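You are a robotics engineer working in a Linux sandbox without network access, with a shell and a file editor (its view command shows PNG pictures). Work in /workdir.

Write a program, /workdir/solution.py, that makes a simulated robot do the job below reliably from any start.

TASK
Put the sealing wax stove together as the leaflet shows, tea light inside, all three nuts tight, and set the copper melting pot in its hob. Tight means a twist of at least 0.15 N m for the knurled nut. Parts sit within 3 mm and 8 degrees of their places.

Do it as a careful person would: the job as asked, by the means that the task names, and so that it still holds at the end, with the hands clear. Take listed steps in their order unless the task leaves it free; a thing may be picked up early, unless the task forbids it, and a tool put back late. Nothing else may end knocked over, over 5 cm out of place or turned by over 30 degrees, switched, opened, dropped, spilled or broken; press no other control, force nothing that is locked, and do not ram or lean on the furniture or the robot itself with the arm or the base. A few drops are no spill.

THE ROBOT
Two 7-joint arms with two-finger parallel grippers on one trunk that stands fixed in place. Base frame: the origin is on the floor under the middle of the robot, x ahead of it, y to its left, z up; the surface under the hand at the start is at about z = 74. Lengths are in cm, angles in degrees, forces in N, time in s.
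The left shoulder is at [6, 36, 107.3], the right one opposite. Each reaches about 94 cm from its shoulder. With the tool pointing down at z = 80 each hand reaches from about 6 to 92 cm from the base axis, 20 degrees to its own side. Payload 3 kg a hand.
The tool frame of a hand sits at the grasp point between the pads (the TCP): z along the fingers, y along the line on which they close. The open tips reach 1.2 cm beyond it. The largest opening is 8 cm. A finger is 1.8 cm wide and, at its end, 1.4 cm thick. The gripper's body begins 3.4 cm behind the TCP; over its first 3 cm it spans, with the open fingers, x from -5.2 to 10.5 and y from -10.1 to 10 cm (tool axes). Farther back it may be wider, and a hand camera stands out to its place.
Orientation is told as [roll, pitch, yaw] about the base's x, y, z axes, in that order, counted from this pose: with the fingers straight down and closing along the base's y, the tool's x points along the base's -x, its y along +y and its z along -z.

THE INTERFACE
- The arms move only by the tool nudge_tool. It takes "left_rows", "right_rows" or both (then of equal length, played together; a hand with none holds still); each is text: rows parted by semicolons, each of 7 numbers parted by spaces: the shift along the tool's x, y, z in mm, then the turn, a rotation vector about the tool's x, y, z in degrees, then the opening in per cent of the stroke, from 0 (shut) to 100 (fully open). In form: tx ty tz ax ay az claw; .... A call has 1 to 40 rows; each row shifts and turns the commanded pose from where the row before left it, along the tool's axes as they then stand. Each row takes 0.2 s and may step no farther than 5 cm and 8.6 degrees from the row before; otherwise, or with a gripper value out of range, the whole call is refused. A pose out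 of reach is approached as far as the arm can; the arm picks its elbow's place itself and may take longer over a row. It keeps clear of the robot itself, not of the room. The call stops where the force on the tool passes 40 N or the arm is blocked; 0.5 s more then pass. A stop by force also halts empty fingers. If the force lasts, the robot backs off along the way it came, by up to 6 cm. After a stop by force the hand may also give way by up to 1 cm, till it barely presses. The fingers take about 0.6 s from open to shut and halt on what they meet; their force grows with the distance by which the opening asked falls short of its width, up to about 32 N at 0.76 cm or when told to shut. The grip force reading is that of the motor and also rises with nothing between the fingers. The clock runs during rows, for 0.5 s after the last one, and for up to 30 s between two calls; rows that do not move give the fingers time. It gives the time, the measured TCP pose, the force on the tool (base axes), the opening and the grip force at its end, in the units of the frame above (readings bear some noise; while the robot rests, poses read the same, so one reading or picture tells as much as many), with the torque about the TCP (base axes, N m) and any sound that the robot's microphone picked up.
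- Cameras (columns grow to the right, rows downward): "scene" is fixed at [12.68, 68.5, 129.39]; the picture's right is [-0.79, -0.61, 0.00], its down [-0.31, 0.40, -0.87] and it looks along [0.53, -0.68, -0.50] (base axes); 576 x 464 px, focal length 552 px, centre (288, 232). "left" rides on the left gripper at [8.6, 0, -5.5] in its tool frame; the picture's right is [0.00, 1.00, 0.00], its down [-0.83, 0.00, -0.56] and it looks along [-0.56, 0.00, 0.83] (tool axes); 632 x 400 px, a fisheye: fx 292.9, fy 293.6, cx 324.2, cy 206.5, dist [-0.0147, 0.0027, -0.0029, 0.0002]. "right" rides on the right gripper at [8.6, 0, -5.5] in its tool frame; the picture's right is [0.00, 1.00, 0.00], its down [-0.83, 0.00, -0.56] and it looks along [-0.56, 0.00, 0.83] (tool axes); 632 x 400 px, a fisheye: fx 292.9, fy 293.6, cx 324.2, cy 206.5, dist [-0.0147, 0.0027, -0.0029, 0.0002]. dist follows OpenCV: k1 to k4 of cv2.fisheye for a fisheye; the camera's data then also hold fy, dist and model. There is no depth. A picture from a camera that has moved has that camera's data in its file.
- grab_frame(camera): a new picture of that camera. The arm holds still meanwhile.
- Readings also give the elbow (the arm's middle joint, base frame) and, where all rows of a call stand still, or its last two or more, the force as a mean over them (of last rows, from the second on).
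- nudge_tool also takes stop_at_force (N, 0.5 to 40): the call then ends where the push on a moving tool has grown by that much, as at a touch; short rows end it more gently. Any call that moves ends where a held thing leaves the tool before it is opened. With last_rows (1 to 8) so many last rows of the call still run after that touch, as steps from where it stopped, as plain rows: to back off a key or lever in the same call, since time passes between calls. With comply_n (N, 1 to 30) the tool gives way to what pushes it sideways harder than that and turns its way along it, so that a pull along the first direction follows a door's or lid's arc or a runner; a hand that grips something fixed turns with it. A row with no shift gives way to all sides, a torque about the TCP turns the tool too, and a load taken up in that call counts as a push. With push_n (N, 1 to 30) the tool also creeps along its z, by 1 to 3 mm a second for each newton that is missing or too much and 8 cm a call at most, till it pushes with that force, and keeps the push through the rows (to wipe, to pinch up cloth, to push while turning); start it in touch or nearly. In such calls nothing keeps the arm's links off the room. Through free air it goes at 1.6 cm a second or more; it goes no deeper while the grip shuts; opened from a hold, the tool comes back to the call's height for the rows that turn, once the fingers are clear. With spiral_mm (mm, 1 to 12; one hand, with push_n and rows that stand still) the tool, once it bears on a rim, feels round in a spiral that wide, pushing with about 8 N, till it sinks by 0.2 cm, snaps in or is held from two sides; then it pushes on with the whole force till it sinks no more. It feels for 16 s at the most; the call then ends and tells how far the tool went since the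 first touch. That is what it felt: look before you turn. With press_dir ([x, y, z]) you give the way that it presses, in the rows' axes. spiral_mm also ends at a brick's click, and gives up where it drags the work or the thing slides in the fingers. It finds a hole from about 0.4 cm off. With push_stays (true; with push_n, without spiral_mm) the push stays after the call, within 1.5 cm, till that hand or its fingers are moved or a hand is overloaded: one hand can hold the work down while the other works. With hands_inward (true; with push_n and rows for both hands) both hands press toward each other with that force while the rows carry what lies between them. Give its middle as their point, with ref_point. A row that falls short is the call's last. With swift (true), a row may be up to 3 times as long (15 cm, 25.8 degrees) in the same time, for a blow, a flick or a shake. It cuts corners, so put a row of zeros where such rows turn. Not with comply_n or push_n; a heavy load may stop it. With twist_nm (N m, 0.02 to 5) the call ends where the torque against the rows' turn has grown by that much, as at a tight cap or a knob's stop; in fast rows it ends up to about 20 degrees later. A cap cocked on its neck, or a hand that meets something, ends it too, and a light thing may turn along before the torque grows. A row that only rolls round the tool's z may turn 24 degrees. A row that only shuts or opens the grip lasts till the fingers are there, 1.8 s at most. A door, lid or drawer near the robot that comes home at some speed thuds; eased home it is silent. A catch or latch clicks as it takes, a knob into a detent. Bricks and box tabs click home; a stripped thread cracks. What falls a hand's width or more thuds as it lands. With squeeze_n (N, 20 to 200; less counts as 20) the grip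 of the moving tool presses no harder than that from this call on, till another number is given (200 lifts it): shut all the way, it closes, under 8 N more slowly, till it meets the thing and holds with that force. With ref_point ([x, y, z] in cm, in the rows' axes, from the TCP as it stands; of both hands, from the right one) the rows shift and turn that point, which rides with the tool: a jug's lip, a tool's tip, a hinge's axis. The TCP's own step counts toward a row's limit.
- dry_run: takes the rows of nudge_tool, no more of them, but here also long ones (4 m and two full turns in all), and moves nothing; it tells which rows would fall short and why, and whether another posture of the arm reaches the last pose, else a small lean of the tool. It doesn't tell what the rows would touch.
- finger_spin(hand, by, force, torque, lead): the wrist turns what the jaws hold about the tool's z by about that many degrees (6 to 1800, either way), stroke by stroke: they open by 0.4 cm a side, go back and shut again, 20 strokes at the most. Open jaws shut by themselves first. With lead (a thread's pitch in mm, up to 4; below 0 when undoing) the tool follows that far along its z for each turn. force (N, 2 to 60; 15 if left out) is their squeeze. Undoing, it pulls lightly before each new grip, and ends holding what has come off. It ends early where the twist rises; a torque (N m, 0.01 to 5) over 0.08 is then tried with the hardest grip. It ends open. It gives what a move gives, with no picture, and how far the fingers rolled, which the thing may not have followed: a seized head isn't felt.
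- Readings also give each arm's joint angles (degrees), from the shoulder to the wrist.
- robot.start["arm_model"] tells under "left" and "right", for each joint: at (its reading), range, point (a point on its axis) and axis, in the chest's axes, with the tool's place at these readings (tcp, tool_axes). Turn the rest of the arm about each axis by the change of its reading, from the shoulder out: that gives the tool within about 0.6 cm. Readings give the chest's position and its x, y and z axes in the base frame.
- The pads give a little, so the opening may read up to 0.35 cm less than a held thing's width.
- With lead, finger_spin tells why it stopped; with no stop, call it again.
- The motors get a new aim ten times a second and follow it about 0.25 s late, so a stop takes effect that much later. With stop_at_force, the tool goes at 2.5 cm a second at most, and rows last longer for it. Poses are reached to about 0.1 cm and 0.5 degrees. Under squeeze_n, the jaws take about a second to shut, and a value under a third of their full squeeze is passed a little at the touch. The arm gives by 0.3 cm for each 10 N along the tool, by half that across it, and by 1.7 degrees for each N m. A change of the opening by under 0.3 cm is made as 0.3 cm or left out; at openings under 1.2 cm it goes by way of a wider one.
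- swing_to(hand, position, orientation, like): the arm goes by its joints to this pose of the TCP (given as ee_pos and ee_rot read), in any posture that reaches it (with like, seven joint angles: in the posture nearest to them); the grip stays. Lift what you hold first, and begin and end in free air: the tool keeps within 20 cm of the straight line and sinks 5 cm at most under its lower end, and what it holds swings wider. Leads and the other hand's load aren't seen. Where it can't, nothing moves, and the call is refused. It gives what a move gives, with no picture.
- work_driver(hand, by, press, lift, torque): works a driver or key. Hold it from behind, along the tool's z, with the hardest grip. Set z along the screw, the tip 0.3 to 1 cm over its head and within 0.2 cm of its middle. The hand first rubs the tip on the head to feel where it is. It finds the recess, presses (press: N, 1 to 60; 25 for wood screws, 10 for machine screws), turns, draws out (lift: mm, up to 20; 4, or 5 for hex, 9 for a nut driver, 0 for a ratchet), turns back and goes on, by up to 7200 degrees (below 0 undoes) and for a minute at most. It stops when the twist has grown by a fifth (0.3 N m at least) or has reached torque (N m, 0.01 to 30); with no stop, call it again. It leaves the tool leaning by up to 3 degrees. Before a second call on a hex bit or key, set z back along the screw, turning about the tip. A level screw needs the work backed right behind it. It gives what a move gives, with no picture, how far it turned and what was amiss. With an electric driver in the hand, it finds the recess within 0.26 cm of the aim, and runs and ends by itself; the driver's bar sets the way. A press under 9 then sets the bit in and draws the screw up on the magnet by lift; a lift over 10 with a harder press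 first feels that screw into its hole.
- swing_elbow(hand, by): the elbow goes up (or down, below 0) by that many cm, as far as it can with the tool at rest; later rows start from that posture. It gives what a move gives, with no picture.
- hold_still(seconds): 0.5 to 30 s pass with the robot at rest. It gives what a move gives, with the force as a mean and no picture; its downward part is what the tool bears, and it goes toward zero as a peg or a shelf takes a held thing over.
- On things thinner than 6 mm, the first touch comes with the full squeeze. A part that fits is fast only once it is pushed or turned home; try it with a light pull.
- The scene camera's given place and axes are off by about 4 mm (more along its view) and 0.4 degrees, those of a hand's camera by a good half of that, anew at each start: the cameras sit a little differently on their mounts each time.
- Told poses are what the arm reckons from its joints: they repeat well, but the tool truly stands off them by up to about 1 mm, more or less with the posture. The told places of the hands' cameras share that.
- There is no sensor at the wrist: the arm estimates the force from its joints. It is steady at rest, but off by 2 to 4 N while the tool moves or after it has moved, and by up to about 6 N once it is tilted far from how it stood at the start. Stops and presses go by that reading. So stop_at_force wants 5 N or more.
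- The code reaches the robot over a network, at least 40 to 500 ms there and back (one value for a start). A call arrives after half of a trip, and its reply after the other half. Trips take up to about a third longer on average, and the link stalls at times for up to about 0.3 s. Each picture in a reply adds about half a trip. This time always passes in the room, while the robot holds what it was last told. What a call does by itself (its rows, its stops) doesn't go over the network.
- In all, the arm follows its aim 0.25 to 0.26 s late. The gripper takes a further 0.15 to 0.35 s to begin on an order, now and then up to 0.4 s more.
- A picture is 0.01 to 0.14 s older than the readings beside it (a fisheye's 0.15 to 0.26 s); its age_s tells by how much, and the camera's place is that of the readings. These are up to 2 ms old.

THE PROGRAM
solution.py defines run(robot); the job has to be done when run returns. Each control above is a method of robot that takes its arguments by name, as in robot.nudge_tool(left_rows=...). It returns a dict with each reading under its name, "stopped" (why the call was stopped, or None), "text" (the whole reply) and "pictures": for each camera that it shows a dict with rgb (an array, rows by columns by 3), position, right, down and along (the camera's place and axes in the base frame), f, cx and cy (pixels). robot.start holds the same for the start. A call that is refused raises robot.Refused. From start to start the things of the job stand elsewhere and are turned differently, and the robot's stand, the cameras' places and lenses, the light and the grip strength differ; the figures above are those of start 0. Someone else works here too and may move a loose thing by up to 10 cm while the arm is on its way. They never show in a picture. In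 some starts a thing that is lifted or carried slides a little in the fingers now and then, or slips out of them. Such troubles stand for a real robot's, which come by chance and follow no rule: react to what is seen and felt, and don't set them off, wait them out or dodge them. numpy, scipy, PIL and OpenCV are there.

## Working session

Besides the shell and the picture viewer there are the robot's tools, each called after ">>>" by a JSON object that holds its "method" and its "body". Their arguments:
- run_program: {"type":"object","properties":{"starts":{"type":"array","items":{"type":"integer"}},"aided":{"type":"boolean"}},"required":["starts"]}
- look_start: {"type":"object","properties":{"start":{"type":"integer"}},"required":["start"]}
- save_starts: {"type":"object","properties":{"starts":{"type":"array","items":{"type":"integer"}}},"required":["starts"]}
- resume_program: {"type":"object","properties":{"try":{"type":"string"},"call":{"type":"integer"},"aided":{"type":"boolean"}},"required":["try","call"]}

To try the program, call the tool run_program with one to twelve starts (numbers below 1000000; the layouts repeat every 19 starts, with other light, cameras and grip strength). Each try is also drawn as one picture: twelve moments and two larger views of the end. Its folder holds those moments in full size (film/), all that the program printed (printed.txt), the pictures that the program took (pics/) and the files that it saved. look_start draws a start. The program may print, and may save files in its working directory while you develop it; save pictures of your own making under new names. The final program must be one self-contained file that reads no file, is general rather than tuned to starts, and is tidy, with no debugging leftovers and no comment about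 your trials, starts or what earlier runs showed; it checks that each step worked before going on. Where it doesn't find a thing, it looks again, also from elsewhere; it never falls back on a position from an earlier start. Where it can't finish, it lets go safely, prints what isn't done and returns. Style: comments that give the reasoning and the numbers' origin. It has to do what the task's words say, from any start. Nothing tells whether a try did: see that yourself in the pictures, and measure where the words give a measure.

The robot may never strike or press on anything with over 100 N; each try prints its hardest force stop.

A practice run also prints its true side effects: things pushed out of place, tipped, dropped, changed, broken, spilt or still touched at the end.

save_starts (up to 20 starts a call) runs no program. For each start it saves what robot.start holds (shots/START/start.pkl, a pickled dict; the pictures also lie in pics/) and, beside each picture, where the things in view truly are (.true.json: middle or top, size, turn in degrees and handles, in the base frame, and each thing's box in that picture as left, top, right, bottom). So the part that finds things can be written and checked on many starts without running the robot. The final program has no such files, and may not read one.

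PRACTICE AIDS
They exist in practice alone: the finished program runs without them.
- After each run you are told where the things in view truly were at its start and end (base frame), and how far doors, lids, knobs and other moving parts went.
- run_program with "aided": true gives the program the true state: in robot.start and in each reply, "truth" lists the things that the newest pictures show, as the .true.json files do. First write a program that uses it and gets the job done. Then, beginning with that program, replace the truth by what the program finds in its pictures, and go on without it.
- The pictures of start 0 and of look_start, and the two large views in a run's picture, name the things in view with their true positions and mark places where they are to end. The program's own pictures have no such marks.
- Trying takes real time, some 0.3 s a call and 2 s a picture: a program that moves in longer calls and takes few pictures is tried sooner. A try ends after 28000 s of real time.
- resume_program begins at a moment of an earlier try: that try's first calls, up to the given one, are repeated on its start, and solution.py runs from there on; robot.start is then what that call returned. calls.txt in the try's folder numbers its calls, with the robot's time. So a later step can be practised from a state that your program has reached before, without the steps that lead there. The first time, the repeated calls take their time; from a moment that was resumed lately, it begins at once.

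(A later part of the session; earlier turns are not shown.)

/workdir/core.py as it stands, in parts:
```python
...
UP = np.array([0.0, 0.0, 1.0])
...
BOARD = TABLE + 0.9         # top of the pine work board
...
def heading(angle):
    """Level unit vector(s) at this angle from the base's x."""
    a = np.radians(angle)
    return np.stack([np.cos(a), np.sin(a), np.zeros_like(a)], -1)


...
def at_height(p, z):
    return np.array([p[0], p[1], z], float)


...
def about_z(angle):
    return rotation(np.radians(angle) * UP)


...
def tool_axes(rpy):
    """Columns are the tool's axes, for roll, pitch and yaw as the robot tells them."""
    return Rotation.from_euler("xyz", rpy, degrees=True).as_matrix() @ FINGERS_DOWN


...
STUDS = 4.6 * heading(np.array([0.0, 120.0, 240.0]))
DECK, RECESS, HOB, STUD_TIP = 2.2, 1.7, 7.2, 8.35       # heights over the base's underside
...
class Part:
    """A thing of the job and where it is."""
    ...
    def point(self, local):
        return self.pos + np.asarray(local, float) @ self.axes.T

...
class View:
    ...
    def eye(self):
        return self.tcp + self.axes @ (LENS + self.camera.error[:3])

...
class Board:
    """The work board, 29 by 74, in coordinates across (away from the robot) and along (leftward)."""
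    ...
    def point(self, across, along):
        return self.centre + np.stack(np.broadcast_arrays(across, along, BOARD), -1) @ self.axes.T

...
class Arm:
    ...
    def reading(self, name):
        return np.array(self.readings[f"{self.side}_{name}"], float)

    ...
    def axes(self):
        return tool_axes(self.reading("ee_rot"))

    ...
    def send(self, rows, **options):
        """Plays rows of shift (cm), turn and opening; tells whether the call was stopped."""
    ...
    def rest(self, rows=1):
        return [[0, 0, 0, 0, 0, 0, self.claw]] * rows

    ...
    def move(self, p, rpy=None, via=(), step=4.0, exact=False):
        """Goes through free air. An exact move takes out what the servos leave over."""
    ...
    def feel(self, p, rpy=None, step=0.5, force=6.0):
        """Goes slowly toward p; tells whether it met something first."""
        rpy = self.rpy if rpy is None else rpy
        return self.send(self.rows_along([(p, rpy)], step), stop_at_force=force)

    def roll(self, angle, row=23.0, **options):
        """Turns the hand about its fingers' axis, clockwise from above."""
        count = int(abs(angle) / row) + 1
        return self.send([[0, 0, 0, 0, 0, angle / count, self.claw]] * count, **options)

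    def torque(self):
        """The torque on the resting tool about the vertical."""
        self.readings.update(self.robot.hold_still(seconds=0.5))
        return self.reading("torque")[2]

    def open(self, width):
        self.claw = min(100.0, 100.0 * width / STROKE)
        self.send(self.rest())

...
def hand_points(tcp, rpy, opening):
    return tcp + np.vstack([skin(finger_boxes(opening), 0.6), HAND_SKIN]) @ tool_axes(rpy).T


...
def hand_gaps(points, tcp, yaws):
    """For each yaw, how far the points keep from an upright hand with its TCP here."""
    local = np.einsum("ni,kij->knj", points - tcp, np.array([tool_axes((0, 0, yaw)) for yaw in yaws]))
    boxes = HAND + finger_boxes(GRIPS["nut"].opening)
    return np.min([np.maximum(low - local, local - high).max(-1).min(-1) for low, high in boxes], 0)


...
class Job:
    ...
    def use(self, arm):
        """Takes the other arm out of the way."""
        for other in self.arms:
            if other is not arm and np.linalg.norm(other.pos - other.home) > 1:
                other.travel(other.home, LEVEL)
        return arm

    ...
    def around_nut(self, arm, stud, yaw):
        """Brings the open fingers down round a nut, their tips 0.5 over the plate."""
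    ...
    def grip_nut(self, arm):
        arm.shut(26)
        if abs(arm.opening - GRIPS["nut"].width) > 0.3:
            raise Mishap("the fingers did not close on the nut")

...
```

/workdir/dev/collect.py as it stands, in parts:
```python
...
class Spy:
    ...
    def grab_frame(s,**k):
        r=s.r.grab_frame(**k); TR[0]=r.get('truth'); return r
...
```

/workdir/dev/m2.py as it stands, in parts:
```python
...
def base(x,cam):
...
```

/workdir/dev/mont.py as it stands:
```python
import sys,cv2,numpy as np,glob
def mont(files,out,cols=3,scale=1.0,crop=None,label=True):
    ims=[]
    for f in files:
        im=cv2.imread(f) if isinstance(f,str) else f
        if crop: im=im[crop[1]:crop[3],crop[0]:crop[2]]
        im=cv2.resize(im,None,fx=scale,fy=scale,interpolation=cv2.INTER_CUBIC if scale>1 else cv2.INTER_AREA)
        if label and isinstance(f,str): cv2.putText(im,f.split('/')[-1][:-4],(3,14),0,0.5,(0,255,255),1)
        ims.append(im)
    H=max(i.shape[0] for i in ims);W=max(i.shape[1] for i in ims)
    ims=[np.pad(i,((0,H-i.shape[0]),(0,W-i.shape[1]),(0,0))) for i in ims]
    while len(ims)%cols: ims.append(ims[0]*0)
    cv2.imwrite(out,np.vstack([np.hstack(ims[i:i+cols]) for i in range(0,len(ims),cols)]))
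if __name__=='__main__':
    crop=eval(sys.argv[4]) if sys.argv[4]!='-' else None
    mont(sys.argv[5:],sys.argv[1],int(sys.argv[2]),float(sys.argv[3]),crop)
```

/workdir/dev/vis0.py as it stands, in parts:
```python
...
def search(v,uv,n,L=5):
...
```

>>> {"method": "run_program", "body": {"starts": [2,3,7,13], "aided": true}}

```text
start 2: the program ran to its end; ended at 2275 s after 1850 calls; force stops 0; side effects: none; picture: runs/014_start2/film.png
truly, at the start (base frame, cm): stove base middle [65.5, 5.6, 79.0], turned 50.0 degrees; tea light middle [71.7, -30.3, 75.7], turned 9.0 degrees; brass pillar middle [57.6, 30.2, 76.3], turned -99.0 degrees; brass pillar middle [81.6, 5.7, 77.2], turned -96.0 degrees; brass pillar middle [68.1, 40.2, 77.2], turned 103.0 degrees; hob plate middle [68.0, 22.0, 76.5], turned -90.0 degrees; copper melting pot middle [78.0, -16.7, 76.2], turned 76.0 degrees; knurled nut middle [82.6, -10.3, 75.6], turned -81.0 degrees; knurled nut middle [81.0, -22.7, 75.6], turned -136.0 degrees; knurled nut middle [67.4, -17.3, 75.6], turned -147.0 degrees
truly, at the end (base frame, cm): stove base middle [67.2, 6.0, 79.0], turned 40.0 degrees; tea light middle [67.2, 6.0, 77.4], turned 81.0 degrees; brass pillar middle [64.2, 9.5, 79.4], turned -155.0 degrees; brass pillar middle [71.7, 6.8, 79.4], turned -107.0 degrees; brass pillar middle [65.5, 1.7, 79.4], turned 76.0 degrees; hob plate middle [67.2, 5.9, 81.9], turned -80.0 degrees; copper melting pot middle [78.1, -16.6, 76.2], turned 76.0 degrees; knurled nut middle [64.3, 9.6, 82.9], turned -57.0 degrees; knurled nut middle [65.6, 1.7, 82.9], turned -93.0 degrees; knurled nut middle [71.8, 6.8, 82.8], turned 102.0 degrees
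tightening nut 1: the nut does not come tight
tightening nut 1: the nut does not come tight
tightening nut 1: the nut does not come tight
tightening nut 1: the nut does not come tight
tightening nut 1: the nut does not come tight
Not done: tightening nut 1, tightening nut 2, tightening nut 3, melting pot

start 3: the program ran to its end; ended at 2238 s after 1789 calls; force stops 0; side effects: none; picture: runs/014_start3/film.png
truly, at the start (base frame, cm): stove base middle [64.9, -9.7, 79.0], turned 78.0 degrees; tea light middle [63.2, -44.0, 75.7], turned -90.0 degrees; brass pillar middle [72.1, 11.3, 77.2], turned -115.0 degrees; brass pillar middle [59.3, 15.2, 77.2], turned -16.0 degrees; brass pillar middle [53.6, 13.1, 76.3], turned 172.0 degrees; hob plate middle [63.3, 5.4, 76.5], turned -90.0 degrees; copper melting pot middle [73.2, -47.0, 76.2], turned 96.0 degrees; knurled nut middle [64.9, -24.4, 75.6], turned -136.0 degrees; knurled nut middle [63.5, -30.8, 75.6], turned 17.0 degrees; knurled nut middle [76.8, -29.6, 75.6], turned -164.0 degrees; stove work board middle [69.4, -12.6, 75.1], turned -90.0 degrees
truly, at the end (base frame, cm): stove base middle [63.3, -10.7, 79.0], turned 70.0 degrees; tea light middle [63.2, -10.7, 77.4], turned -113.0 degrees; brass pillar middle [66.8, -7.8, 79.4], turned -138.0 degrees; brass pillar middle [64.0, -15.3, 79.4], turned -53.0 degrees; brass pillar middle [58.9, -9.2, 79.4], turned 150.0 degrees; hob plate middle [63.3, -10.8, 81.9], turned -50.0 degrees; copper melting pot middle [73.4, -46.9, 76.2], turned 96.0 degrees; knurled nut middle [66.8, -7.8, 82.8], turned 70.0 degrees; knurled nut middle [59.0, -9.2, 82.9], turned 38.0 degrees; knurled nut middle [64.1, -15.3, 82.9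], turned -158.0 degrees; stove work board middle [69.6, -12.5, 75.1], turned -90.0 degrees; blue tape gun middle [71.3, 65.7, 76.9], turned 5.0 degrees
tea light: the fingers did not close on the tea light
tightening nut 1: the nut does not come tight
tightening nut 1: the nut does not come tight
tightening nut 1: the part slipped out of the fingers
tightening nut 1: the nut does not come tight
tightening nut 1: the part slipped out of the fingers
Not done: tightening nut 1, tightening nut 2, tightening nut 3, melting pot

start 7: the program ran to its end; ended at 456 s after 251 calls; force stops 0; side effects: stove nut is still touched; picture: runs/014_start7/film.png
truly, at the start (base frame, cm): stove base middle [67.2, 4.0, 79.0], turned -90.0 degrees; tea light middle [59.8, -12.7, 75.7], turned 153.0 degrees; brass pillar middle [84.1, 11.9, 77.2], turned 110.0 degrees; brass pillar middle [58.6, 29.4, 76.3], turned 156.0 degrees; brass pillar middle [78.5, 32.5, 77.2], turned -105.0 degrees; hob plate middle [68.0, 22.0, 76.5], turned -90.0 degrees; copper melting pot middle [80.3, -25.2, 76.2], turned 61.0 degrees; knurled nut middle [71.0, -5.8, 75.6], turned 65.0 degrees; knurled nut middle [70.9, -27.9, 75.6], turned -168.0 degrees; knurled nut middle [82.5, -18.9, 75.6], turned 117.0 degrees; stove work board middle [74.0, 4.0, 75.1], turned -90.0 degrees
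truly, at the end (base frame, cm): stove base middle [67.2, 4.0, 79.0], turned -91.0 degrees; tea light middle [67.3, 4.0, 77.4], turned -179.0 degrees; brass pillar middle [71.8, 4.0, 79.4], turned 81.0 degrees; brass pillar middle [65.0, 8.1, 79.4], turned 127.0 degrees; brass pillar middle [64.8, 0.0, 79.4], turned -143.0 degrees; hob plate middle [67.2, 4.0, 81.9], turned -91.0 degrees; copper melting pot middle [80.3, -25.2, 76.2], turned 61.0 degrees; knurled nut middle [72.1, 4.0, 85.9], turned -13.0 degrees; knurled nut middle [70.9, -27.9, 75.6], turned -168.0 degrees; knurled nut middle [82.5, -18.9, 75.6], turned 117.0 degrees; stove work board middle [74.0, 4.0, 75.1], turned -90.0 degrees; stove leaflet middle [103.3, 12.5, 87.3], turned -94.0 degrees
nut 1: the nut would not go into its place
nut 1: there is no free place for the nut
nut 1: there is no free place for the nut
nut 1: there is no free place for the nut
nut 1: there is no free place for the nut
taking the hands away: there is no free place for the nut
Not done: nut 1, nut 2, nut 3, tightening nut 1, tightening nut 2, tightening nut 3, melting pot

start 13: the program ran to its end; ended at 1131 s after 713 calls; force stops 0; side effects: none; picture: runs/014_start13/film.png
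truly, at the start (base frame, cm): stove base middle [60.1, -0.8, 79.0], turned -30.0 degrees; tea light middle [59.0, -29.5, 75.7], turned -137.0 degrees; brass pillar middle [76.9, 18.4, 77.2], turned -31.0 degrees; brass pillar middle [71.8, 26.8, 77.2], turned 29.0 degrees; brass pillar middle [58.4, 33.4, 77.2], turned 4.0 degrees; hob plate middle [62.8, 20.0, 76.5], turned -89.0 degrees; copper melting pot middle [74.6, -30.1, 76.2], turned -49.0 degrees; knurled nut middle [72.7, -9.0, 75.6], turned 53.0 degrees; knurled nut middle [73.1, -17.1, 75.6], turned 12.0 degrees; knurled nut middle [67.5, -29.9, 75.6], turned -99.0 degrees; stove work board middle [69.1, 2.1, 75.1], turned -89.0 degrees
truly, at the end (base frame, cm): stove base middle [61.3, 0.0, 79.0], turned -33.0 degrees; tea light middle [61.3, 0.1, 77.4], turned -138.0 degrees; brass pillar middle [63.7, 3.8, 79.4], turned -55.0 degrees; brass pillar middle [56.7, 0.3, 79.4], turned 11.0 degrees; brass pillar middle [63.4, -4.0, 79.4], turned -30.0 degrees; hob plate middle [61.3, 0.0, 81.9], turned -153.0 degrees; copper melting pot middle [74.7, -30.1, 76.2], turned -49.0 degrees; knurled nut middle [63.8, 3.9, 82.9], turned -101.0 degrees; knurled nut middle [56.7, 0.3, 82.9], turned 35.0 degrees; knurled nut middle [63.3, -4.1, 82.9], turned -66.0 degrees
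tea light: the part slipped out of the fingers
tightening nut 1: the part slipped out of the fingers
tightening nut 1: the hand met something on its way
tightening nut 1: the hand met something on its way
tightening nut 1: the hand met something on its way
tightening nut 1: the hand met something on its way
Not done: tightening nut 1, tightening nut 2, tightening nut 3, melting pot
```

```bash
cd /workdir; sed -n '/== hob/,/== nut 2/p' runs/014_start2/trace.txt | cut -c1-190; sed -n '/== tightening nut 1/,$p' runs/014_start2/trace.txt | head -32| cut -c1-190
```

```text
 228.9 == hob plate call 142
 234.8  examine left plate [68.01 21.99 76.34] err [ 0.01 -0.01  0.04] tilt 0/0 dyaw -0.1
 234.8  pick plate [69.85 25.16 77.24] [  0.     0.   -30.09]
 242.7  watch pic 50 0.63 op 4.35 seen err [ 0.06 -0.1   0.11] tilt 0/0 dyaw 0.3 | model err [-0.04 -0.07  0.03] tilt 0/0 dyaw -0.1
 250.3  inspect left 0.90 [65.41  5.61] 20 err [0.01 0.01 0.05] tilt 0/0 dyaw 0.4
 252.7  watch pic 53 0.83 op 4.35 seen err [ 0.05 -0.06  0.09] tilt 0/0 dyaw -0.1 | model err [-0.05 -0.07  0.02] tilt 0/0 dyaw -0.4
 255.7   #162 STOP row 9 (left hand): force as was asked; the co 
 258.4   feel True left 0.25 [-0.3  0.1  2.1] [ 0.14  0.21 -0.05]
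 258.4  lowered True [66.07  9.22 82.63] [ 0.2 -0.4 -9.4] high 0.01
 266.1  inspect left 0.81 [65.41  5.62] 21 err [-0.09  0.02  0.05] tilt 0/0 dyaw -0.2
 266.1  measure plate 0.69 [ 0.02 -0.03 -0.  ] err [ 0.04 -0.1  -0.  ] tilt 1/0 dyaw 0.5
 266.1 == nut 1 call 168
 275.4  examine right nut [ 67.4 -17.3  74.9] err [-0.  0.  0.] tilt 0/0
 275.4  pick nut [ 67.4  -17.3   76.55] [ 0  0 15]
 284.3  watch pic 58 0.90 op 2.35 seen err [0.12 0.06 0.01] tilt 1/0 | model err [-0.02  0.05  0.  ] tilt 0/0
 291.9  inspect right 0.74 [65.43  5.7 ] 20 err [-0.07  0.1   0.05] tilt 0/0 dyaw -0.6
 294.9  watch pic 61 0.83 op 2.35 seen err [ 0.11  0.04 -0.05] tilt 1/0 | model err [-0.06 -0.06 -0.02] tilt 0/0
 299.6   feel False left 0.23 [-1.6 -1.3  3. ] [ 0.1  -0.09  0.14]
 299.6  lowered True [69.8   7.26 84.4 ] [-0.1 -0.2 30. ] high -0.02
 307.9  inspect right 0.73 [65.44  5.67] 20 err [-0.06  0.07  0.05] tilt 0/0 dyaw 0.1
 307.9  measure nut 0.82 [ 0.03  0.01 -0.01] err [ 0.    0.07 -0.01] tilt 1/0
 321.0   roll 257 False [69.82  7.29 83.79] [  0.1   0.3 -49.7] [0.7 0.5 0.4] nut [69.8, 7.3, 83.4] -33 rel 276 base [65.5, 5.7] 51
 329.9   roll 257 False [69.81  7.29 83.78] [  0.1   0.2 -49.7] [0.4 1.2 0.3] nut [69.7, 7.4, 83.3] 70 rel 19 base [65.5, 5.7] 51
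 338.3   roll 257 False [69.8   7.27 83.82] [  0.    0.1 -49.8] [ 1.1 -2.2 -0.6] nut [69.8, 7.3, 83.2] 174 rel 124 base [65.5, 5.7] 50
 347.0   roll 257 False [69.8   7.28 83.86] [  0.2   0.1 -49.8] [ 3.1 -0.8 -1. ] nut [69.8, 7.3, 83.1] -83 rel 227 base [65.5, 5.7] 50
 356.0   roll 257 False [69.8   7.29 83.78] [  0.    0.4 -49.8] [-1.2 -1.3 -0.8] nut [69.7, 7.3, 83.1] 24 rel 334 base [65.4, 5.8] 50
 365.4   roll 257 False [69.8   7.31 83.79] [  0.1   0.3 -49.5] [ 1.  -0.4 -0.4] nut [69.8, 7.3, 83.0] 126 rel 76 base [65.5, 5.8] 50
 374.2   roll 257 False [69.8   7.3  83.86] [  0.3   0.4 -50. ] [ 2.3 -1.6 -0.3] nut [69.8, 7.3, 82.9] -126 rel 184 base [65.5, 5.8] 50
 376.9 == nut 2 call 234
 618.1 == tightening nut 1 call 379
 618.1  hold left [60.87  3.37 83.59] [  0. -42.  40.] -169.0 -109.0
 628.3  inspect left 0.82 [65.43  5.63] 17 err [ 0.03 -0.07  0.05] tilt 0/0 dyaw 0.2
 628.3  hold left [60.88  3.26 83.59] [  0. -42.  40.] -169.0 -109.0
 646.8   #393 STOP row 11 (right hand): force as was asked; the  
 655.4   roll 60 False [69.85  6.97 83.82] [   0.1    0.3 -169.3] [-0.4  0.2  0.8] nut [69.8, 7.0, 82.9] -144 rel 169 base [65.4, 5.7] 47
 656.5   torque 0.13 2.41
 658.7   torque 0.07 3.81
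 661.2   #404 STOP row 5 (left hand): the torque grew by the amo 
 663.0   roll 60 True [69.82  7.02 83.84] [   0.2    0.  -131.7] [1.3 0.1 1.3] nut [69.8, 7.0, 82.9] -141 rel 172 base [65.4, 5.7] 47
 664.1   torque 0.1 2.38
 666.1   torque 0.12 3.77
 668.2   #411 STOP row 4 (left hand): the torque grew by the amo 
 669.9   roll 60 True [69.87  7.05 83.88] [   0.4    0.2 -131.2] [-2.4  0.2  0.4] nut [69.8, 7.0, 83.0] -143 rel 170 base [65.4, 5.7] 47
 671.1   torque -0.13 2.38
 673.3   torque -0.14 3.77
 675.4   #418 STOP row 5 (left hand): the torque grew by the amo 
 677.2   roll 60 True [69.9   7.08 83.91] [   0.5    0.3 -132.3] [ 0.4 -1.4 -0.6] nut [69.8, 7.0, 83.0] -140 rel 173 base [65.4, 5.7] 47
 678.3   torque -0.08 2.41
 680.5   torque -0.09 3.81
 682.6   #425 STOP row 5 (left hand): the torque grew by the amo 
 684.4   roll 60 True [69.88  7.06 83.96] [   0.4    0.3 -132.8] [ 0.2 -0.8  0. ] nut [69.8, 7.0, 83.0] -139 rel 174 base [65.4, 5.7] 47
 685.6   torque -0.11 2.41
 687.8   torque -0.1 3.81
 693.2   roll 60 False [69.84  6.99 83.97] [   0.     0.4 -169.1] [-0.4 -0.5 -0.2] nut [69.8, 7.0, 82.9] -145 rel 168 base [65.5, 5.7] 47
 694.3   torque -0.05 2.41
 696.3   torque -0.13 3.81
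 701.1   roll 60 False [69.89  6.98 83.98] [   0.3    0.5 -169.6] [ 2.6 -3.1  1.9] nut [69.8, 7.0, 82.9] 170 rel 123 base [65.5, 5.7] 47
 702.3   torque -0.06 2.38
 704.5   torque -0.07 3.77
 707.2   #446 STOP row 3 (left hand): the torque grew by the amo 
 708.3   roll 60 True [69.88  7.04 83.99] [   0.3    0.3 -120. ] [2.2 0.4 0.8] nut [69.8, 7.0, 82.9] 174 rel 127 base [65.5, 5.7] 47
```

```bash
cd /workdir && sed -n '/== nut 1/,$p' runs/014_start7/trace.txt | head -34| cut -c1-170; echo; sed -n '/== tea/,/survey/p' runs/014_start3/trace.txt | cut -c1-230;  sed -n '/== tea/,/survey/p' runs/014_start13/trace.txt | cut -c1-230
```

```text
 321.4 == nut 1 call 167
 332.8  examine right nut [70.99 -5.73 74.9 ] err [-0.01  0.07 -0.  ] tilt 0/0
 332.8  pick nut [71.05 -5.93 76.52] [  0 -16 105]
 342.0  watch pic 58 0.73 op 2.38 seen err [-0.15  0.67 -0.1 ] tilt 2/0 | model err [-0.    0.06 -0.  ] tilt 0/0
 351.0  inspect right 0.79 [67.14  4.04] -1 err [-0.06  0.04  0.05] tilt 0/0 dyaw -0.1
 354.4  watch pic 61 0.86 op 2.38 seen err [ 0.17  0.13 -0.02] tilt 0/0 | model err [-0.02  0.   -0.03] tilt 0/0
 354.4  SLIDE err [-0.39 -0.17  0.07] tilt 2/0
 358.5   #187 STOP row 5 (right hand): force as was asked; the c 
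 360.3   feel True left 0.84 [ 1.4 -1.  -2.8] [0.4  0.16 0.2 ]
 364.0   #191 STOP row 5 (right hand): force as was asked; the c 
 365.8   feel True left 0.83 [ 0.9 -1.3 -2.5] [0.17 0.04 0.1 ]
 367.0   #193 STOP row 5 (right hand): force as was asked; the c 
 368.9   feel True left 0.83 [ 0.7 -0.5 -3.1] [0.4  0.01 0.13]
 372.6   #197 STOP row 5 (right hand): force as was asked; the c 
 374.4   feel True left 0.85 [ 1.5 -0.4 -2.4] [ 0.11 -0.1   0.09]
 378.1   #201 STOP row 5 (right hand): force as was asked; the c 
 379.9   feel True left 0.82 [ 1.6  0.2 -1.7] [-0.01  0.18 -0.01]
 381.6  lowered False [71.96  3.86 86.75] [  1.  -18.   29.8] high 2.55
 388.2  inspect right 0.80 [67.11  4.06] -1 err [-0.09  0.06  0.05] tilt 0/0 dyaw -0.0
 391.8  watch pic 64 0.76 op 2.38 seen err [0.17 0.11 0.  ] tilt 1/2 | model err [-0.41 -0.18  0.07] tilt 0/2
 391.8  SLIDE err [-0.39 -0.19  0.08] tilt 3/2
 395.9   #212 STOP row 6 (right hand): force as was asked; the c 
 397.8   feel True left 0.83 [ 0.3  0.3 -3.1] [ 0.27 -0.1   0.  ]
 399.2   #214 STOP row 5 (right hand): force as was asked; the c 
 401.0   feel True left 0.82 [ 0.5  0.3 -3.3] [ 0.16  0.05 -0.04]
 404.6   #218 STOP row 5 (right hand): force as was asked; the c 
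 406.5   feel True left 0.81 [-0.4 -1.  -2.3] [ 0.14 -0.1   0.04]
 409.0   #221 STOP row 5 (right hand): force as was asked; the c 
 410.9   feel True left 0.81 [ 0.6 -1.2 -2.4] [ 0.26 -0.04  0.08]
 414.7   #225 STOP row 6 (right hand): force as was asked; the c 
 416.6   feel True left 0.82 [ 0.7  0.1 -2. ] [ 0.2  -0.17  0.21]
 418.2  lowered False [71.87  3.83 86.79] [  0.3 -20.9  29.9] high 2.59
 424.9  inspect right 0.80 [67.15  4.05] -1 err [-0.05  0.05  0.05] tilt 0/0 dyaw 0.2
 428.5  watch pic 67 0.76 op 2.38 seen err [ 0.18  0.13 -0.04] tilt 0/1 | model err [-0.32 -0.17 -0.02] tilt 0/1

 124.5 == tea light call 76
 133.8  examine right tea light [ 63.18 -44.07  74.9 ] err [-0.02 -0.07 -0.  ] tilt 0/0
 133.8  pick tea light [ 63.09 -44.05  77.  ] [  0  -6 345]
 144.3 !! MISHAP in pick the fingers did not close on the tea light pic 33 call 85 [(array([ 56.16,  38.  , 101.9 ]), array([ 0.1,  0. , -0.1]), 8.0), (array([ 63.18, -44.11,  76.94]), array([  0.2,  -6. , -15.2]), 0.0)]
 158.3 survey pla(63,5|0.85) tea(71,-38|0.95) pot(73,-47|0.94) nut(63,-31|0.96) pil(59,15|0.87) nut(65,-24|0.87) pil(53,13|0.82) nut(77,-30|0.80) pil(72,11|0.85)
 120.1 == tea light call 77
 129.0  examine right tea light [ 59.01 -29.45  74.9 ] err [0.01 0.05 0.  ] tilt 0/0
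 129.0  pick tea light [ 58.93 -29.45  77.  ] [ 0 -6  0]
 138.8  watch pic 34 0.39 op 3.67 seen err [-0.15 -0.03  0.2 ] tilt 3/0 | model err [ 0.01 -0.02 -0.  ] tilt 0/0
 146.8  inspect right 0.83 [61.46 -0.06] 60 err [-0.04  0.04  0.05] tilt 0/0 dyaw 0.3
 150.5  watch pic 37 0.41 op 3.62 seen err [-0.49  0.02  0.53] tilt 2/0 | model err [-0.04 -0.02  0.45] tilt 0/0
 151.6   #96 STOP row 27 (right hand): force as was asked; the  
 157.6   feel True left 0.73 [-1.4  0.1  1. ] [-0.11 -0.09 -0.1 ]
 162.0   #100 STOP row 27 (right hand): force as was asked; the  
 167.9   feel True left 0.99 [-1.3  0.6  0. ] [-0.04 -0.15 -0.07]
 172.2   #104 STOP row 28 (right hand): force as was asked; the  
 178.3   feel True left 0.66 [-0.2  0.2  0.2] [-0.08 -0.18 -0.06]
 182.8   #108 STOP row 26 (right hand): force as was asked; the  
 188.5   feel True left 1.09 [-2.3 -1.1  0.2] [ 0.11 -0.07  0.02]
 192.7   #112 STOP row 27 (right hand): force as was asked; the  
 198.7   feel True left 0.58 [-1.3 -0.9  0.8] [ 0.18 -0.12  0.11]
 200.1  lowered False [61.31 -0.24 81.01] [-0.2 -5.9  0.4] high 2.37
 205.3  inspect right 0.84 [61.35 -0.14] 61 err [-0.05 -0.04  0.05] tilt 0/0 dyaw 0.7
 209.0  watch pic 40 0.37 op 3.62 seen err [-0.05  0.06  0.29] tilt 3/0 | model err [0.   0.04 0.32] tilt 0/0
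 212.0   #123 STOP row 27 (right hand): force as was asked; the  
 218.1   feel True left 0.57 [-1.  -1.4  1.5] [ 0.21 -0.02 -0.22]
 222.5   #127 STOP row 28 (right hand): force as was asked; the  
 228.6   feel True left 0.56 [-1.9 -1.1  0.9] [ 0.18 -0.16 -0.17]
 233.1   #131 STOP row 23 (right hand): the held thing left the  
 238.1 !! MISHAP in send the part slipped out of the fingers pic 40 call 131 [(array([ 55.99,  37.92, 101.93]), array([-0.1, -0.1, -0.2]), 8.0), (array([61.08, -0.18, 79.79]), array([-0.2, -5.9,  1. ]), 2.73)]
 251.0 survey pla(63,20|0.83) pot(74,-30|0.74) pil(58,34|0.88) nut(67,-30|0.87) nut(72,-9|0.82) pil(72,27|0.85) nut(73,-17|0.73) pil(77,18|0.83)
```

```bash
cd /workdir && python - <<'E'
import re
for n in (2,3,13):
    L=open(f'runs/014_start{n}/trace.txt').read().split('\n')
    i=[k for k,l in enumerate(L) if 'tightening nut 1' in l][0]
    print('START',n,[l.split('nut [')[1][:28] for l in L[:i] if 'roll 257' in l][6::7])
    out=[];tq=[]
    for l in L[i:]:
        m=re.search(r'roll (\d+) (\w+) \[(.*?)\] \[(.*?)\] \[(.*?)\] nut \[(.*?)\] (\S+) rel (\d+) base \[(.*?)\] (\S+)',l)
        if m: out.append('%s%s h%d r%s z%s b%s'%(m[1],m[2][0],float(m[4].split()[2]),m[8],m[6].split()[-1][1:],m[10]))
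        elif ' torque ' in l and 'STOP' not in l:
            tq.append(float(l.split()[2]))
            if len(tq)==2: out[-1]+=' T%.2f'%(tq[0]-tq[1]); tq=[]
        elif '!!' in l or 'hold' in l: out.append('\n'+l[:110]+'\n')
    print(' | '.join(out[:48]))
E
ls -la --time-style=full-iso runs/013_start*/trace.txt runs/014_start*/trace.txt runs/014_start2/ | cut -c30-
```

```text
START 2 ['69.8, 7.3, 82.9] -126 rel 18', '62.0, 8.8, 82.9] -49 rel 263', '64.4, 1.2, 82.9] -85 rel 228']

 618.1  hold left [60.87  3.37 83.59] [  0. -42.  40.] -169.0 -109.0
 | 
 628.3  hold left [60.88  3.26 83.59] [  0. -42.  40.] -169.0 -109.0
 | 60F h-169 r169 z2.9 b47 T0.06 | 60T h-131 r172 z2.9 b47 T-0.02 | 60T h-131 r170 z3.0 b47 T0.01 | 60T h-132 r173 z3.0 b47 T0.01 | 60T h-132 r174 z3.0 b47 T-0.01 | 60F h-169 r168 z2.9 b47 T0.08 | 60F h-169 r123 z2.9 b47 T0.01 | 60T h-120 r127 z2.9 b47 T0.03 | 60T h-120 r126 z2.9 b47 T-0.03 | 60T h-116 r129 z3.0 b47 T0.06 | 60T h-119 r129 z3.0 b47 T-0.02 | 60T h-125 r128 z3.0 b47 T0.02 | 60T h-118 r127 z2.9 b47 T0.01 | 60T h-116 r130 z2.9 b47 T0.01 | 60T h-116 r129 z2.9 b47 T0.00 | 60T h-116 r128 z2.9 b47 T0.00 | 60T h-116 r127 z2.9 b47 T0.10 | 60T h-115 r128 z2.9 b47 T0.03 | 60T h-118 r129 z2.9 b47 T-0.01 | 60T h-117 r128 z2.9 b47 T0.01 | 60T h-147 r126 z2.9 b47 T0.01 | 60F h-169 r123 z2.9 b47 T-0.07 | 60T h-120 r126 z2.9 b47 T-0.01 | 60T h-115 r127 z2.9 b47 T0.01 | 60T h-118 r129 z2.9 b47 T0.06 | 60T h-118 r130 z2.9 b47 T-0.01 | 60T h-117 r128 z2.9 b47 T0.03 | 60F h-169 r123 z2.9 b47 T0.01 | 60T h-116 r129 z2.9 b47 T0.02 | 60T h-120 r129 z2.9 b47 T0.01 | 60T h-118 r126 z3.0 b47 T0.03 | 60T h-116 r130 z3.0 b47 T-0.08 | 60T h-117 r128 z2.9 b47 T-0.09 | 60T h-145 r127 z2.9 b47 T0.00 | 60T h-147 r124 z2.9 b47 T0.01 | 60T h-118 r130 z2.9 b47 T0.00 | 60T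 h-120 r129 z3.0 b46 T0.01 | 60T h-148 r125 z2.9 b46 T0.02 | 60T h-116 r131 z2.9 b46 T0.03 | 60T h-120 r130 z3.0 b46 T0.03 | 60T h-119 r131 z3.0 b46 T0.02 | 60T h-148 r124 z3.0 b46 T-0.02 | 
 956.4 !! MISHAP in tighten the nut does not come tight pic 81 call 692 [(array([70.23,  7.08, 87.25]), array(
 | 
 972.1  hold left [61.45  2.59 83.59] [  0. -42.  40.] -169.0 -109.0
 | 
 981.2  hold left [61.59  2.58 83.59] [  0. -42.  40.] -169.0 -109.0
 | 60T h-158 r82 z2.9 b46 T0.00
START 3 ['64.6, -8.2, 82.9] 179 rel 10', '57.1, -10.7, 82.9] 46 rel 32', '62.9, -16.1, 82.9] -151 rel ']

 769.6  hold left [ 58.08 -15.55  83.59] [  0. -42.  70.] -142.0 -82.0
 | 
 780.5  hold left [ 58.71 -16.07  83.59] [  0. -42.  55.] -152.0 -92.0
 | 60T h-132 r79 z2.9 b77 T0.05 | 60T h-100 r84 z2.9 b77 T0.06 | 60T h-102 r82 z2.9 b78 T0.02 | 60T h-101 r81 z2.9 b78 T0.01 | 60T h-101 r82 z2.9 b78 T-0.11 | 60T h-101 r83 z2.9 b78 T0.03 | 60T h-102 r84 z2.9 b78 T-0.03 | 60T h-101 r83 z2.9 b78 T-0.01 | 60T h-99 r84 z2.9 b78 T0.02 | 60T h-101 r85 z3.0 b78 T0.02 | 60T h-101 r84 z3.0 b78 T0.03 | 60T h-99 r84 z3.0 b78 T0.00 | 60T h-101 r84 z2.9 b78 T0.02 | 60T h-103 r86 z2.9 b78 T0.03 | 60T h-101 r84 z2.9 b78 T0.01 | 60T h-101 r83 z2.9 b77 T0.02 | 60T h-134 r83 z3.0 b77 T0.05 | 60T h-102 r84 z3.0 b77 T0.05 | 60T h-100 r84 z3.0 b77 T0.01 | 60T h-98 r86 z2.9 b77 T0.02 | 60F h-152 r30 z2.9 b77 T-0.01 | 60F h-152 r349 z2.9 b78 T0.11 | 60T h-144 r309 z2.9 b77 T-0.02 | 60T h-98 r309 z2.9 b78 T-0.05 | 60T h-114 r306 z2.9 b77 T0.00 | 60T h-115 r308 z2.9 b77 T0.00 | 60T h-149 r305 z2.9 b77 T-0.10 | 60T h-139 r265 z2.8 b78 T0.14 | 60T h-100 r266 z2.9 b78 T0.02 | 60T h-101 r265 z2.9 b78 T0.01 | 60T h-101 r264 z2.9 b78 T0.00 | 60T h-100 r264 z2.9 b78 T0.03 | 60T h-102 r266 z2.9 b78 T-0.04 | 60T h-103 r263 z2.9 b78 T0.03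 | 60T h-98 r263 z2.9 b78 T-0.06 | 60T h-100 r264 z2.9 b78 T-0.01 | 60F h-152 r257 z2.9 b78 T0.08 | 60F h-152 r257 z2.9 b78 T0.11 | 60T h-145 r217 z2.9 b78 T0.00 | 60T h-116 r216 z2.9 b78 T0.01 | 60T h-117 r218 z2.9 b77 T0.02 | 
1104.9 !! MISHAP in tighten the nut does not come tight pic 105 call 748 [(array([64.8 , -8.01, 86.8 ]), array
 | 
1121.0  hold left [ 58.89 -15.79  83.59] [  0. -42.  55.] -152.0 -92.0
 | 
1130.9  hold left [ 58.98 -15.79  83.59] [  0. -42.  55.] -152.0 -92.0
 | 60T h-114 r218 z2.8 b78 T-0.02 | 60T h-113 r216 z2.8 b78 T0.02
START 13 ['63.8, 4.0, 82.9] -11 rel 22 ', '56.8, 0.4, 82.9] 34 rel 68 b', '63.3, -4.1, 82.9] -67 rel 32']

 805.4  hold left [59.16 -4.53 83.59] [  0. -42.  70.] -144.0 -84.0
 | 
 815.7  hold left [59.25 -4.58 83.59] [  0. -42.  70.] -144.0 -84.0
 | 60T h-141 r334 z2.9 b-35 T0.02 | 60T h-133 r292 z2.9 b-35 T-0.04 | 60T h-94 r292 z2.9 b-35 T0.02 | 60T h-92 r292 z2.9 b-35 T0.02 | 60T h-96 r292 z2.9 b-35 T0.01 | 60T h-98 r293 z2.9 b-35 T0.02 | 60T h-98 r295 z2.9 b-36 T-0.13 | 60T h-95 r293 z2.9 b-36 T0.04 | 60T h-99 r291 z2.9 b-36 T0.01 | 60T h-95 r291 z2.9 b-36 T0.02 | 60T h-93 r291 z3.0 b-36 T0.00 | 60T h-94 r294 z2.9 b-36 T0.05 | 60T h-94 r293 z2.9 b-36 T0.02 | 60T h-97 r292 z3.0 b-37 T0.00 | 60T h-94 r291 z3.0 b-37 T0.04 | 60T h-97 r291 z3.0 b-37 T-0.02 | 60T h-98 r294 z3.0 b-38 T0.04 | 60T h-95 r295 z2.9 b-38 T-0.04 | 60T h-97 r293 z3.0 b-38 T0.02 | 
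 981.3 !! MISHAP in send the part slipped out of the fingers pic 104 call 627 [(array([65.09,  5.12, 84.41]), 
 | 
1001.5  hold left [60.04 -4.95 83.59] [  0. -42.  85.] -124.0 -64.0
 | 
1010.8  hold left [59.22 -4.64 83.59] [  0. -42.  70.] -144.0 -84.0
 | 
1020.4 !! MISHAP in move the hand met something on its way pic 110 call 649 [(array([63.82,  3.89, 83.79]), ar
 | 
1035.9  hold left [60.01 -4.96 83.59] [  0. -42.  85.] -124.0 -64.0
 | 
1045.3  hold left [59.25 -4.65 83.59] [  0. -42.  70.] -144.0 -84.0
 | 
1055.7 !! MISHAP in move the hand met something on its way pic 116 call 670 [(array([63.83,  3.87, 83.81]), ar
 | 
1071.3  hold left [60.   -4.96 83.59] [  0. -42.  85.] -124.0 -64.0
 | 
1080.6  hold left [59.25 -4.68 83.59] [  0. -42.  70.] -144.0 -84.0
 | 
1090.2 !! MISHAP in move the hand met something on its way pic 122 call 690 [(array([63.78,  3.81, 83.84]), ar
 | 
1105.6  hold left [60.02 -4.93 83.59] [  0. -42.  85.] -124.0 -64.0
 | 
1114.9  hold left [59.25 -4.7  83.59] [  0. -42.  70.] -144.0 -84.0
 | 
1125.5 !! MISHAP in move the hand met something on its way pic 128 call 711 [(array([63.84,  3.83, 83.81]), ar

8 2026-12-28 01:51:17.814048430 +0000 runs/013_start1/trace.txt
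7 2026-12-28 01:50:36.254046911 +0000 runs/013_start2/trace.txt
4 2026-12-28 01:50:33.734046819 +0000 runs/013_start3/trace.txt
6 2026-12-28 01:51:28.690048827 +0000 runs/013_start5/trace.txt
5 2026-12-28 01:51:04.830047955 +0000 runs/013_start7/trace.txt
5 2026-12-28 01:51:43.490060409 +0000 runs/013_start9/trace.txt
5 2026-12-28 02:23:02.090118030 +0000 runs/014_start13/trace.txt
0 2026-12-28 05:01:14.602464973 +0000 runs/014_start2/trace.txt
8 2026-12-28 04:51:52.322444422 +0000 runs/014_start3/trace.txt
6 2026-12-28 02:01:34.674070976 +0000 runs/014_start7/trace.txt



 4096 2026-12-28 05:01:59.438466612 +0000 .
 4096 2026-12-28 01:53:11.022052567 +0000 ..
44359 1970-01-01 00:00:00.000000000 +0000 calls.txt
 4096 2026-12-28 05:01:59.210466604 +0000 film
81388 1970-01-01 00:00:00.000000000 +0000 film.png
16564 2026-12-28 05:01:17.614465083 +0000 log.pkl
20480 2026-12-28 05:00:42.378463796 +0000 pics
  306 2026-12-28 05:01:17.598465083 +0000 printed.txt
68431 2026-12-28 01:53:10.374852030 +0000 solution.py
58750 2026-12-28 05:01:14.602464973 +0000 trace.txt
```

```bash
cd /workdir && ls runs/014_start2/pics | sed -n '195,215p'; sed -n '378,410p' runs/014_start2/calls.txt | cut -c1-150
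```

```text
1378_left.json
1378_left.png
1385_left.json
1385_left.png
1392_left.json
1392_left.png
1399_left.json
1399_left.png
1406_left.json
1406_left.png
140_left.json
140_left.png
1413_left.json
1413_left.png
1420_left.json
1420_left.png
1427_left.json
1427_left.png
142_left.json
142_left.png
1434_left.json
378 616.4 s nudge_tool
379 618.1 s nudge_tool
380 622.4 s nudge_tool
381 625.2 s nudge_tool
382 625.3 s grab_frame
383 628.3 s nudge_tool
384 628.3 s grab_frame
385 632.3 s nudge_tool
386 633.2 s nudge_tool
387 634.1 s nudge_tool
388 636.1 s nudge_tool
389 638.6 s nudge_tool
390 644.9 s nudge_tool
391 645.9 s nudge_tool
392 646.8 s nudge_tool
393 649.6 s nudge_tool
394 650.7 s nudge_tool
395 651.7 s nudge_tool
396 653.2 s nudge_tool
397 655.4 s nudge_tool
398 655.4 s grab_frame
399 656.5 s hold_still
400 657.6 s nudge_tool
401 658.7 s hold_still
402 659.8 s nudge_tool
403 661.2 s nudge_tool
404 663.0 s nudge_tool
405 663.0 s grab_frame
406 664.1 s hold_still
407 665.0 s nudge_tool
408 666.1 s hold_still
409 666.8 s nudge_tool
410 668.2 s nudge_tool
```

```bash
cd /workdir && python - <<'E'
import sys; sys.path.insert(0,'dev')
from mont import mont
import cv2
r='runs/014_start2/pics/'
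import glob,re
f=sorted(glob.glob(r+'*_left.png'),key=lambda s:int(re.findall(r'(\d+)_left',s)[0]))
print([x[-13:] for x in f[38:50]])
g=[x for x in f if int(re.findall(r'(\d+)_left',x)[0])>390][:4]
mont([cv2.imread(x)[100:400,120:520] for x in g],'pics/tight.png',4,1)
E
```

```text
['/188_left.png', '/197_left.png', '/199_left.png', '/429_left.png', '/431_left.png', '/446_left.png', '/453_left.png', '/460_left.png', '/467_left.png', '/474_left.png', '/482_left.png', '/489_left.png']
```

View /workdir/pics/tight.png

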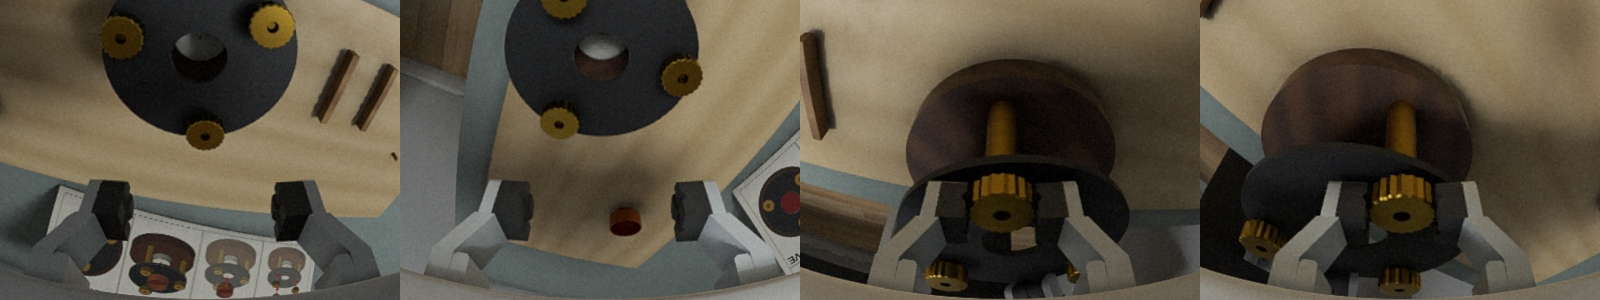

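```bash
cd /workdir && cat > dev/xbase.py <<'E'

# ======== experiment scaffolding
np.set_printoptions(precision=2,suppress=True,linewidth=200)
def T(J,arm,name,near=None):
    t=[t for t in J.robot.grab_frame(camera=arm.side)['truth'] if t['name']==name]
    return min(t,key=lambda t:np.linalg.norm(t['centre']-arm.pos)) if t else None
def setup(robot):
    J=Job(robot)
    for a in J.arms: a.claw=min(100,100*a.opening/8)
    tr=robot.grab_frame(camera='scene')['truth']; b=[t for t in tr if t['name']=='stove base'][0]
    J.base=Part('base',at_height(b['centre'],BOARD),about_z(b['yaw']-30))
    J.board=Board.__new__(Board); J.board.axes=np.eye(3); J.board.centre=np.array([74,4,0.])
    for k in range(3): J.mounted['pillar',k]=STUDS[k]+UP*DECK; J.mounted['nut',k]=STUDS[k]+UP*(HOB+.1)
    J.mounted['plate',0]=UP*6.8
    return J
def state(J,arm,tag):
    tr=J.robot.grab_frame(camera=arm.side)['truth']
    g=lambda n:min([t for t in tr if t['name']==n] or [dict(centre=np.zeros(3),yaw=0,tilt=0)],key=lambda t:np.linalg.norm(t['centre']-arm.pos))
    n,b,p=g('knurled nut'),g('stove base'),g('hob plate')
    print('%s h%.0f rel %d b%d nz%.1f p%s/%d op%.2f'%(tag,arm.rpy[2],(n['yaw']-b['yaw'])%360,b['yaw'],n['centre'][2],p['centre'][2],p['tilt'],arm.opening),arm.reading('torque')[2],end=' | ')
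E
cat > dev/x1.py <<'E'
def run(robot):
    J=setup(robot); w,h=J.arms; import time
    t0=time.time()
    J.use(w); tcp=J.around_nut(w,0,-109.)
    print(tcp)
    for k in range(2):
        J.grip_nut(w); state(J,w,'shut'); r=w.roll(60,row=8.0,twist_nm=0.25); state(J,w,'free%s'%r); w.open(3.8); w.roll(w.rpy[2]+109); print()
    print('time',time.time()-t0)
    # press on a neighbouring nut
    rpy=np.array([0,-42.,60]); spot=J.base.point(STUDS[2]+UP*(HOB+1.5)); press=spot-tool_axes(rpy)@(0.9,0,1.2)
    outside=press-12*heading(rpy[2])+6*UP
    print('gap',hand_gaps(hand_points(press,rpy,0.),tcp,np.arange(-180,-90,10)))
    h.claw=0.; h.move(h.home,rpy); h.move(press+1.5*UP,rpy,via=[(outside,rpy)],exact=True); h.feel(press-.6*UP,rpy,step=.2); print(h.pos-press)
    h.send(h.rest(3),push_n=12,push_stays=True,press_dir=(h.axes.T@-UP).round(3).tolist())
    print('time',time.time()-t0)
    for k in range(6):
        J.grip_nut(w); state(J,w,'shut'); r=w.roll(50,row=8.0,twist_nm=0.25); a=w.reading('torque')[2]; state(J,w,'held%s'%r); b=w.torque(); w.open(3.8); print(a,b,w.reading('torque')[2],w.torque(),'time %.0f'%(time.time()-t0)); w.roll(w.rpy[2]+109)
E
cat core.py dev/xbase.py dev/x1.py > solution.py
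```

```text
(no output)
```

>>> {"method": "resume_program", "body": {"try": "014_start2", "call": 425, "aided": true}}

```text
start 2: the program ran to its end; ended at 768 s after 73 calls; force stops 0; side effects: stove nut is still touched; picture: runs/015_start2/film.png
truly, at the start (base frame, cm): stove base middle [65.5, 5.6, 79.0], turned 50.0 degrees; tea light middle [71.7, -30.3, 75.7], turned 9.0 degrees; brass pillar middle [57.6, 30.2, 76.3], turned -99.0 degrees; brass pillar middle [81.6, 5.7, 77.2], turned -96.0 degrees; brass pillar middle [68.1, 40.2, 77.2], turned 103.0 degrees; hob plate middle [68.0, 22.0, 76.5], turned -90.0 degrees; copper melting pot middle [78.0, -16.7, 76.2], turned 76.0 degrees; knurled nut middle [82.6, -10.3, 75.6], turned -81.0 degrees; knurled nut middle [81.0, -22.7, 75.6], turned -136.0 degrees; knurled nut middle [67.4, -17.3, 75.6], turned -147.0 degrees
truly, at the end (base frame, cm): stove base middle [65.5, 6.1, 79.0], turned 46.0 degrees; tea light middle [65.6, 6.1, 77.4], turned 86.0 degrees; brass pillar middle [62.2, 9.3, 79.4], turned -151.0 degrees; brass pillar middle [70.0, 7.4, 79.4], turned -99.0 degrees; brass pillar middle [64.5, 1.6, 79.4], turned 78.0 degrees; hob plate middle [65.6, 6.1, 81.9], turned -73.0 degrees; copper melting pot middle [78.0, -16.7, 76.2], turned 76.0 degrees; knurled nut middle [62.2, 9.3, 82.9], turned -50.0 degrees; knurled nut middle [64.5, 1.6, 82.9], turned -88.0 degrees; knurled nut middle [70.0, 7.4, 82.8], turned -144.0 degrees; stove work board middle [74.0, 4.0, 75.1], turned -90.0 degrees; stove leaflet middle [103.2, 11.0, 87.3], turned -99.0 degrees
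[69.8   7.04 83.8 ]
shut h-109 rel 170 b49 nz82.9 p81.9/0 op2.41 0.03 | freeFalse h-169 rel 115 b44 nz82.9 p81.9/0 op2.41 -0.18 | 
shut h-109 rel 113 b47 nz83.0 p81.9/1 op2.41 0.06 | freeFalse h-169 rel 56 b44 nz82.9 p81.9/0 op2.41 -0.02 | 
time 65.9379529953003
gap [-1.08 -0.62 -0.09  0.59  1.47  1.83  1.98  1.49  1.34]
[ 0.02 -0.07  0.02]
time 81.02555918693542
shut h-109 rel 53 b47 nz82.9 p81.9/0 op2.41 0.04 | heldFalse h-159 rel 5 b45 nz82.8 p81.9/0 op2.41 -0.03 | -0.03 -0.04 0.0 0.0 time 109
shut h-109 rel 4 b47 nz82.8 p81.9/0 op2.38 -0.05 | heldFalse h-159 rel 319 b45 nz82.8 p81.9/0 op2.38 -0.02 | -0.02 -0.03 0.0 0.0 time 140
shut h-109 rel 312 b47 nz82.9 p81.9/0 op2.38 0.0 | heldFalse h-159 rel 263 b45 nz82.8 p81.9/0 op2.38 -0.04 | -0.04 -0.04 0.0 0.0 time 170
shut h-109 rel 259 b47 nz82.8 p81.9/0 op2.41 -0.06 | heldFalse h-159 rel 211 b45 nz82.8 p81.9/0 op2.41 -0.06 | -0.06 -0.05 -0.08 -0.07 time 201
shut h-109 rel 210 b47 nz82.8 p81.9/0 op2.41 -0.15 | heldTrue h-158 rel 172 b45 nz82.8 p81.9/0 op2.38 -0.17 | -0.17 -0.15 -0.1 -0.09 time 232
shut h-109 rel 172 b47 nz82.8 p81.9/0 op2.41 -0.05 | heldTrue h-130 rel 170 b46 nz82.8 p81.9/0 op2.38 -0.12 | -0.12 -0.11 -0.04 -0.04 time 259
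```

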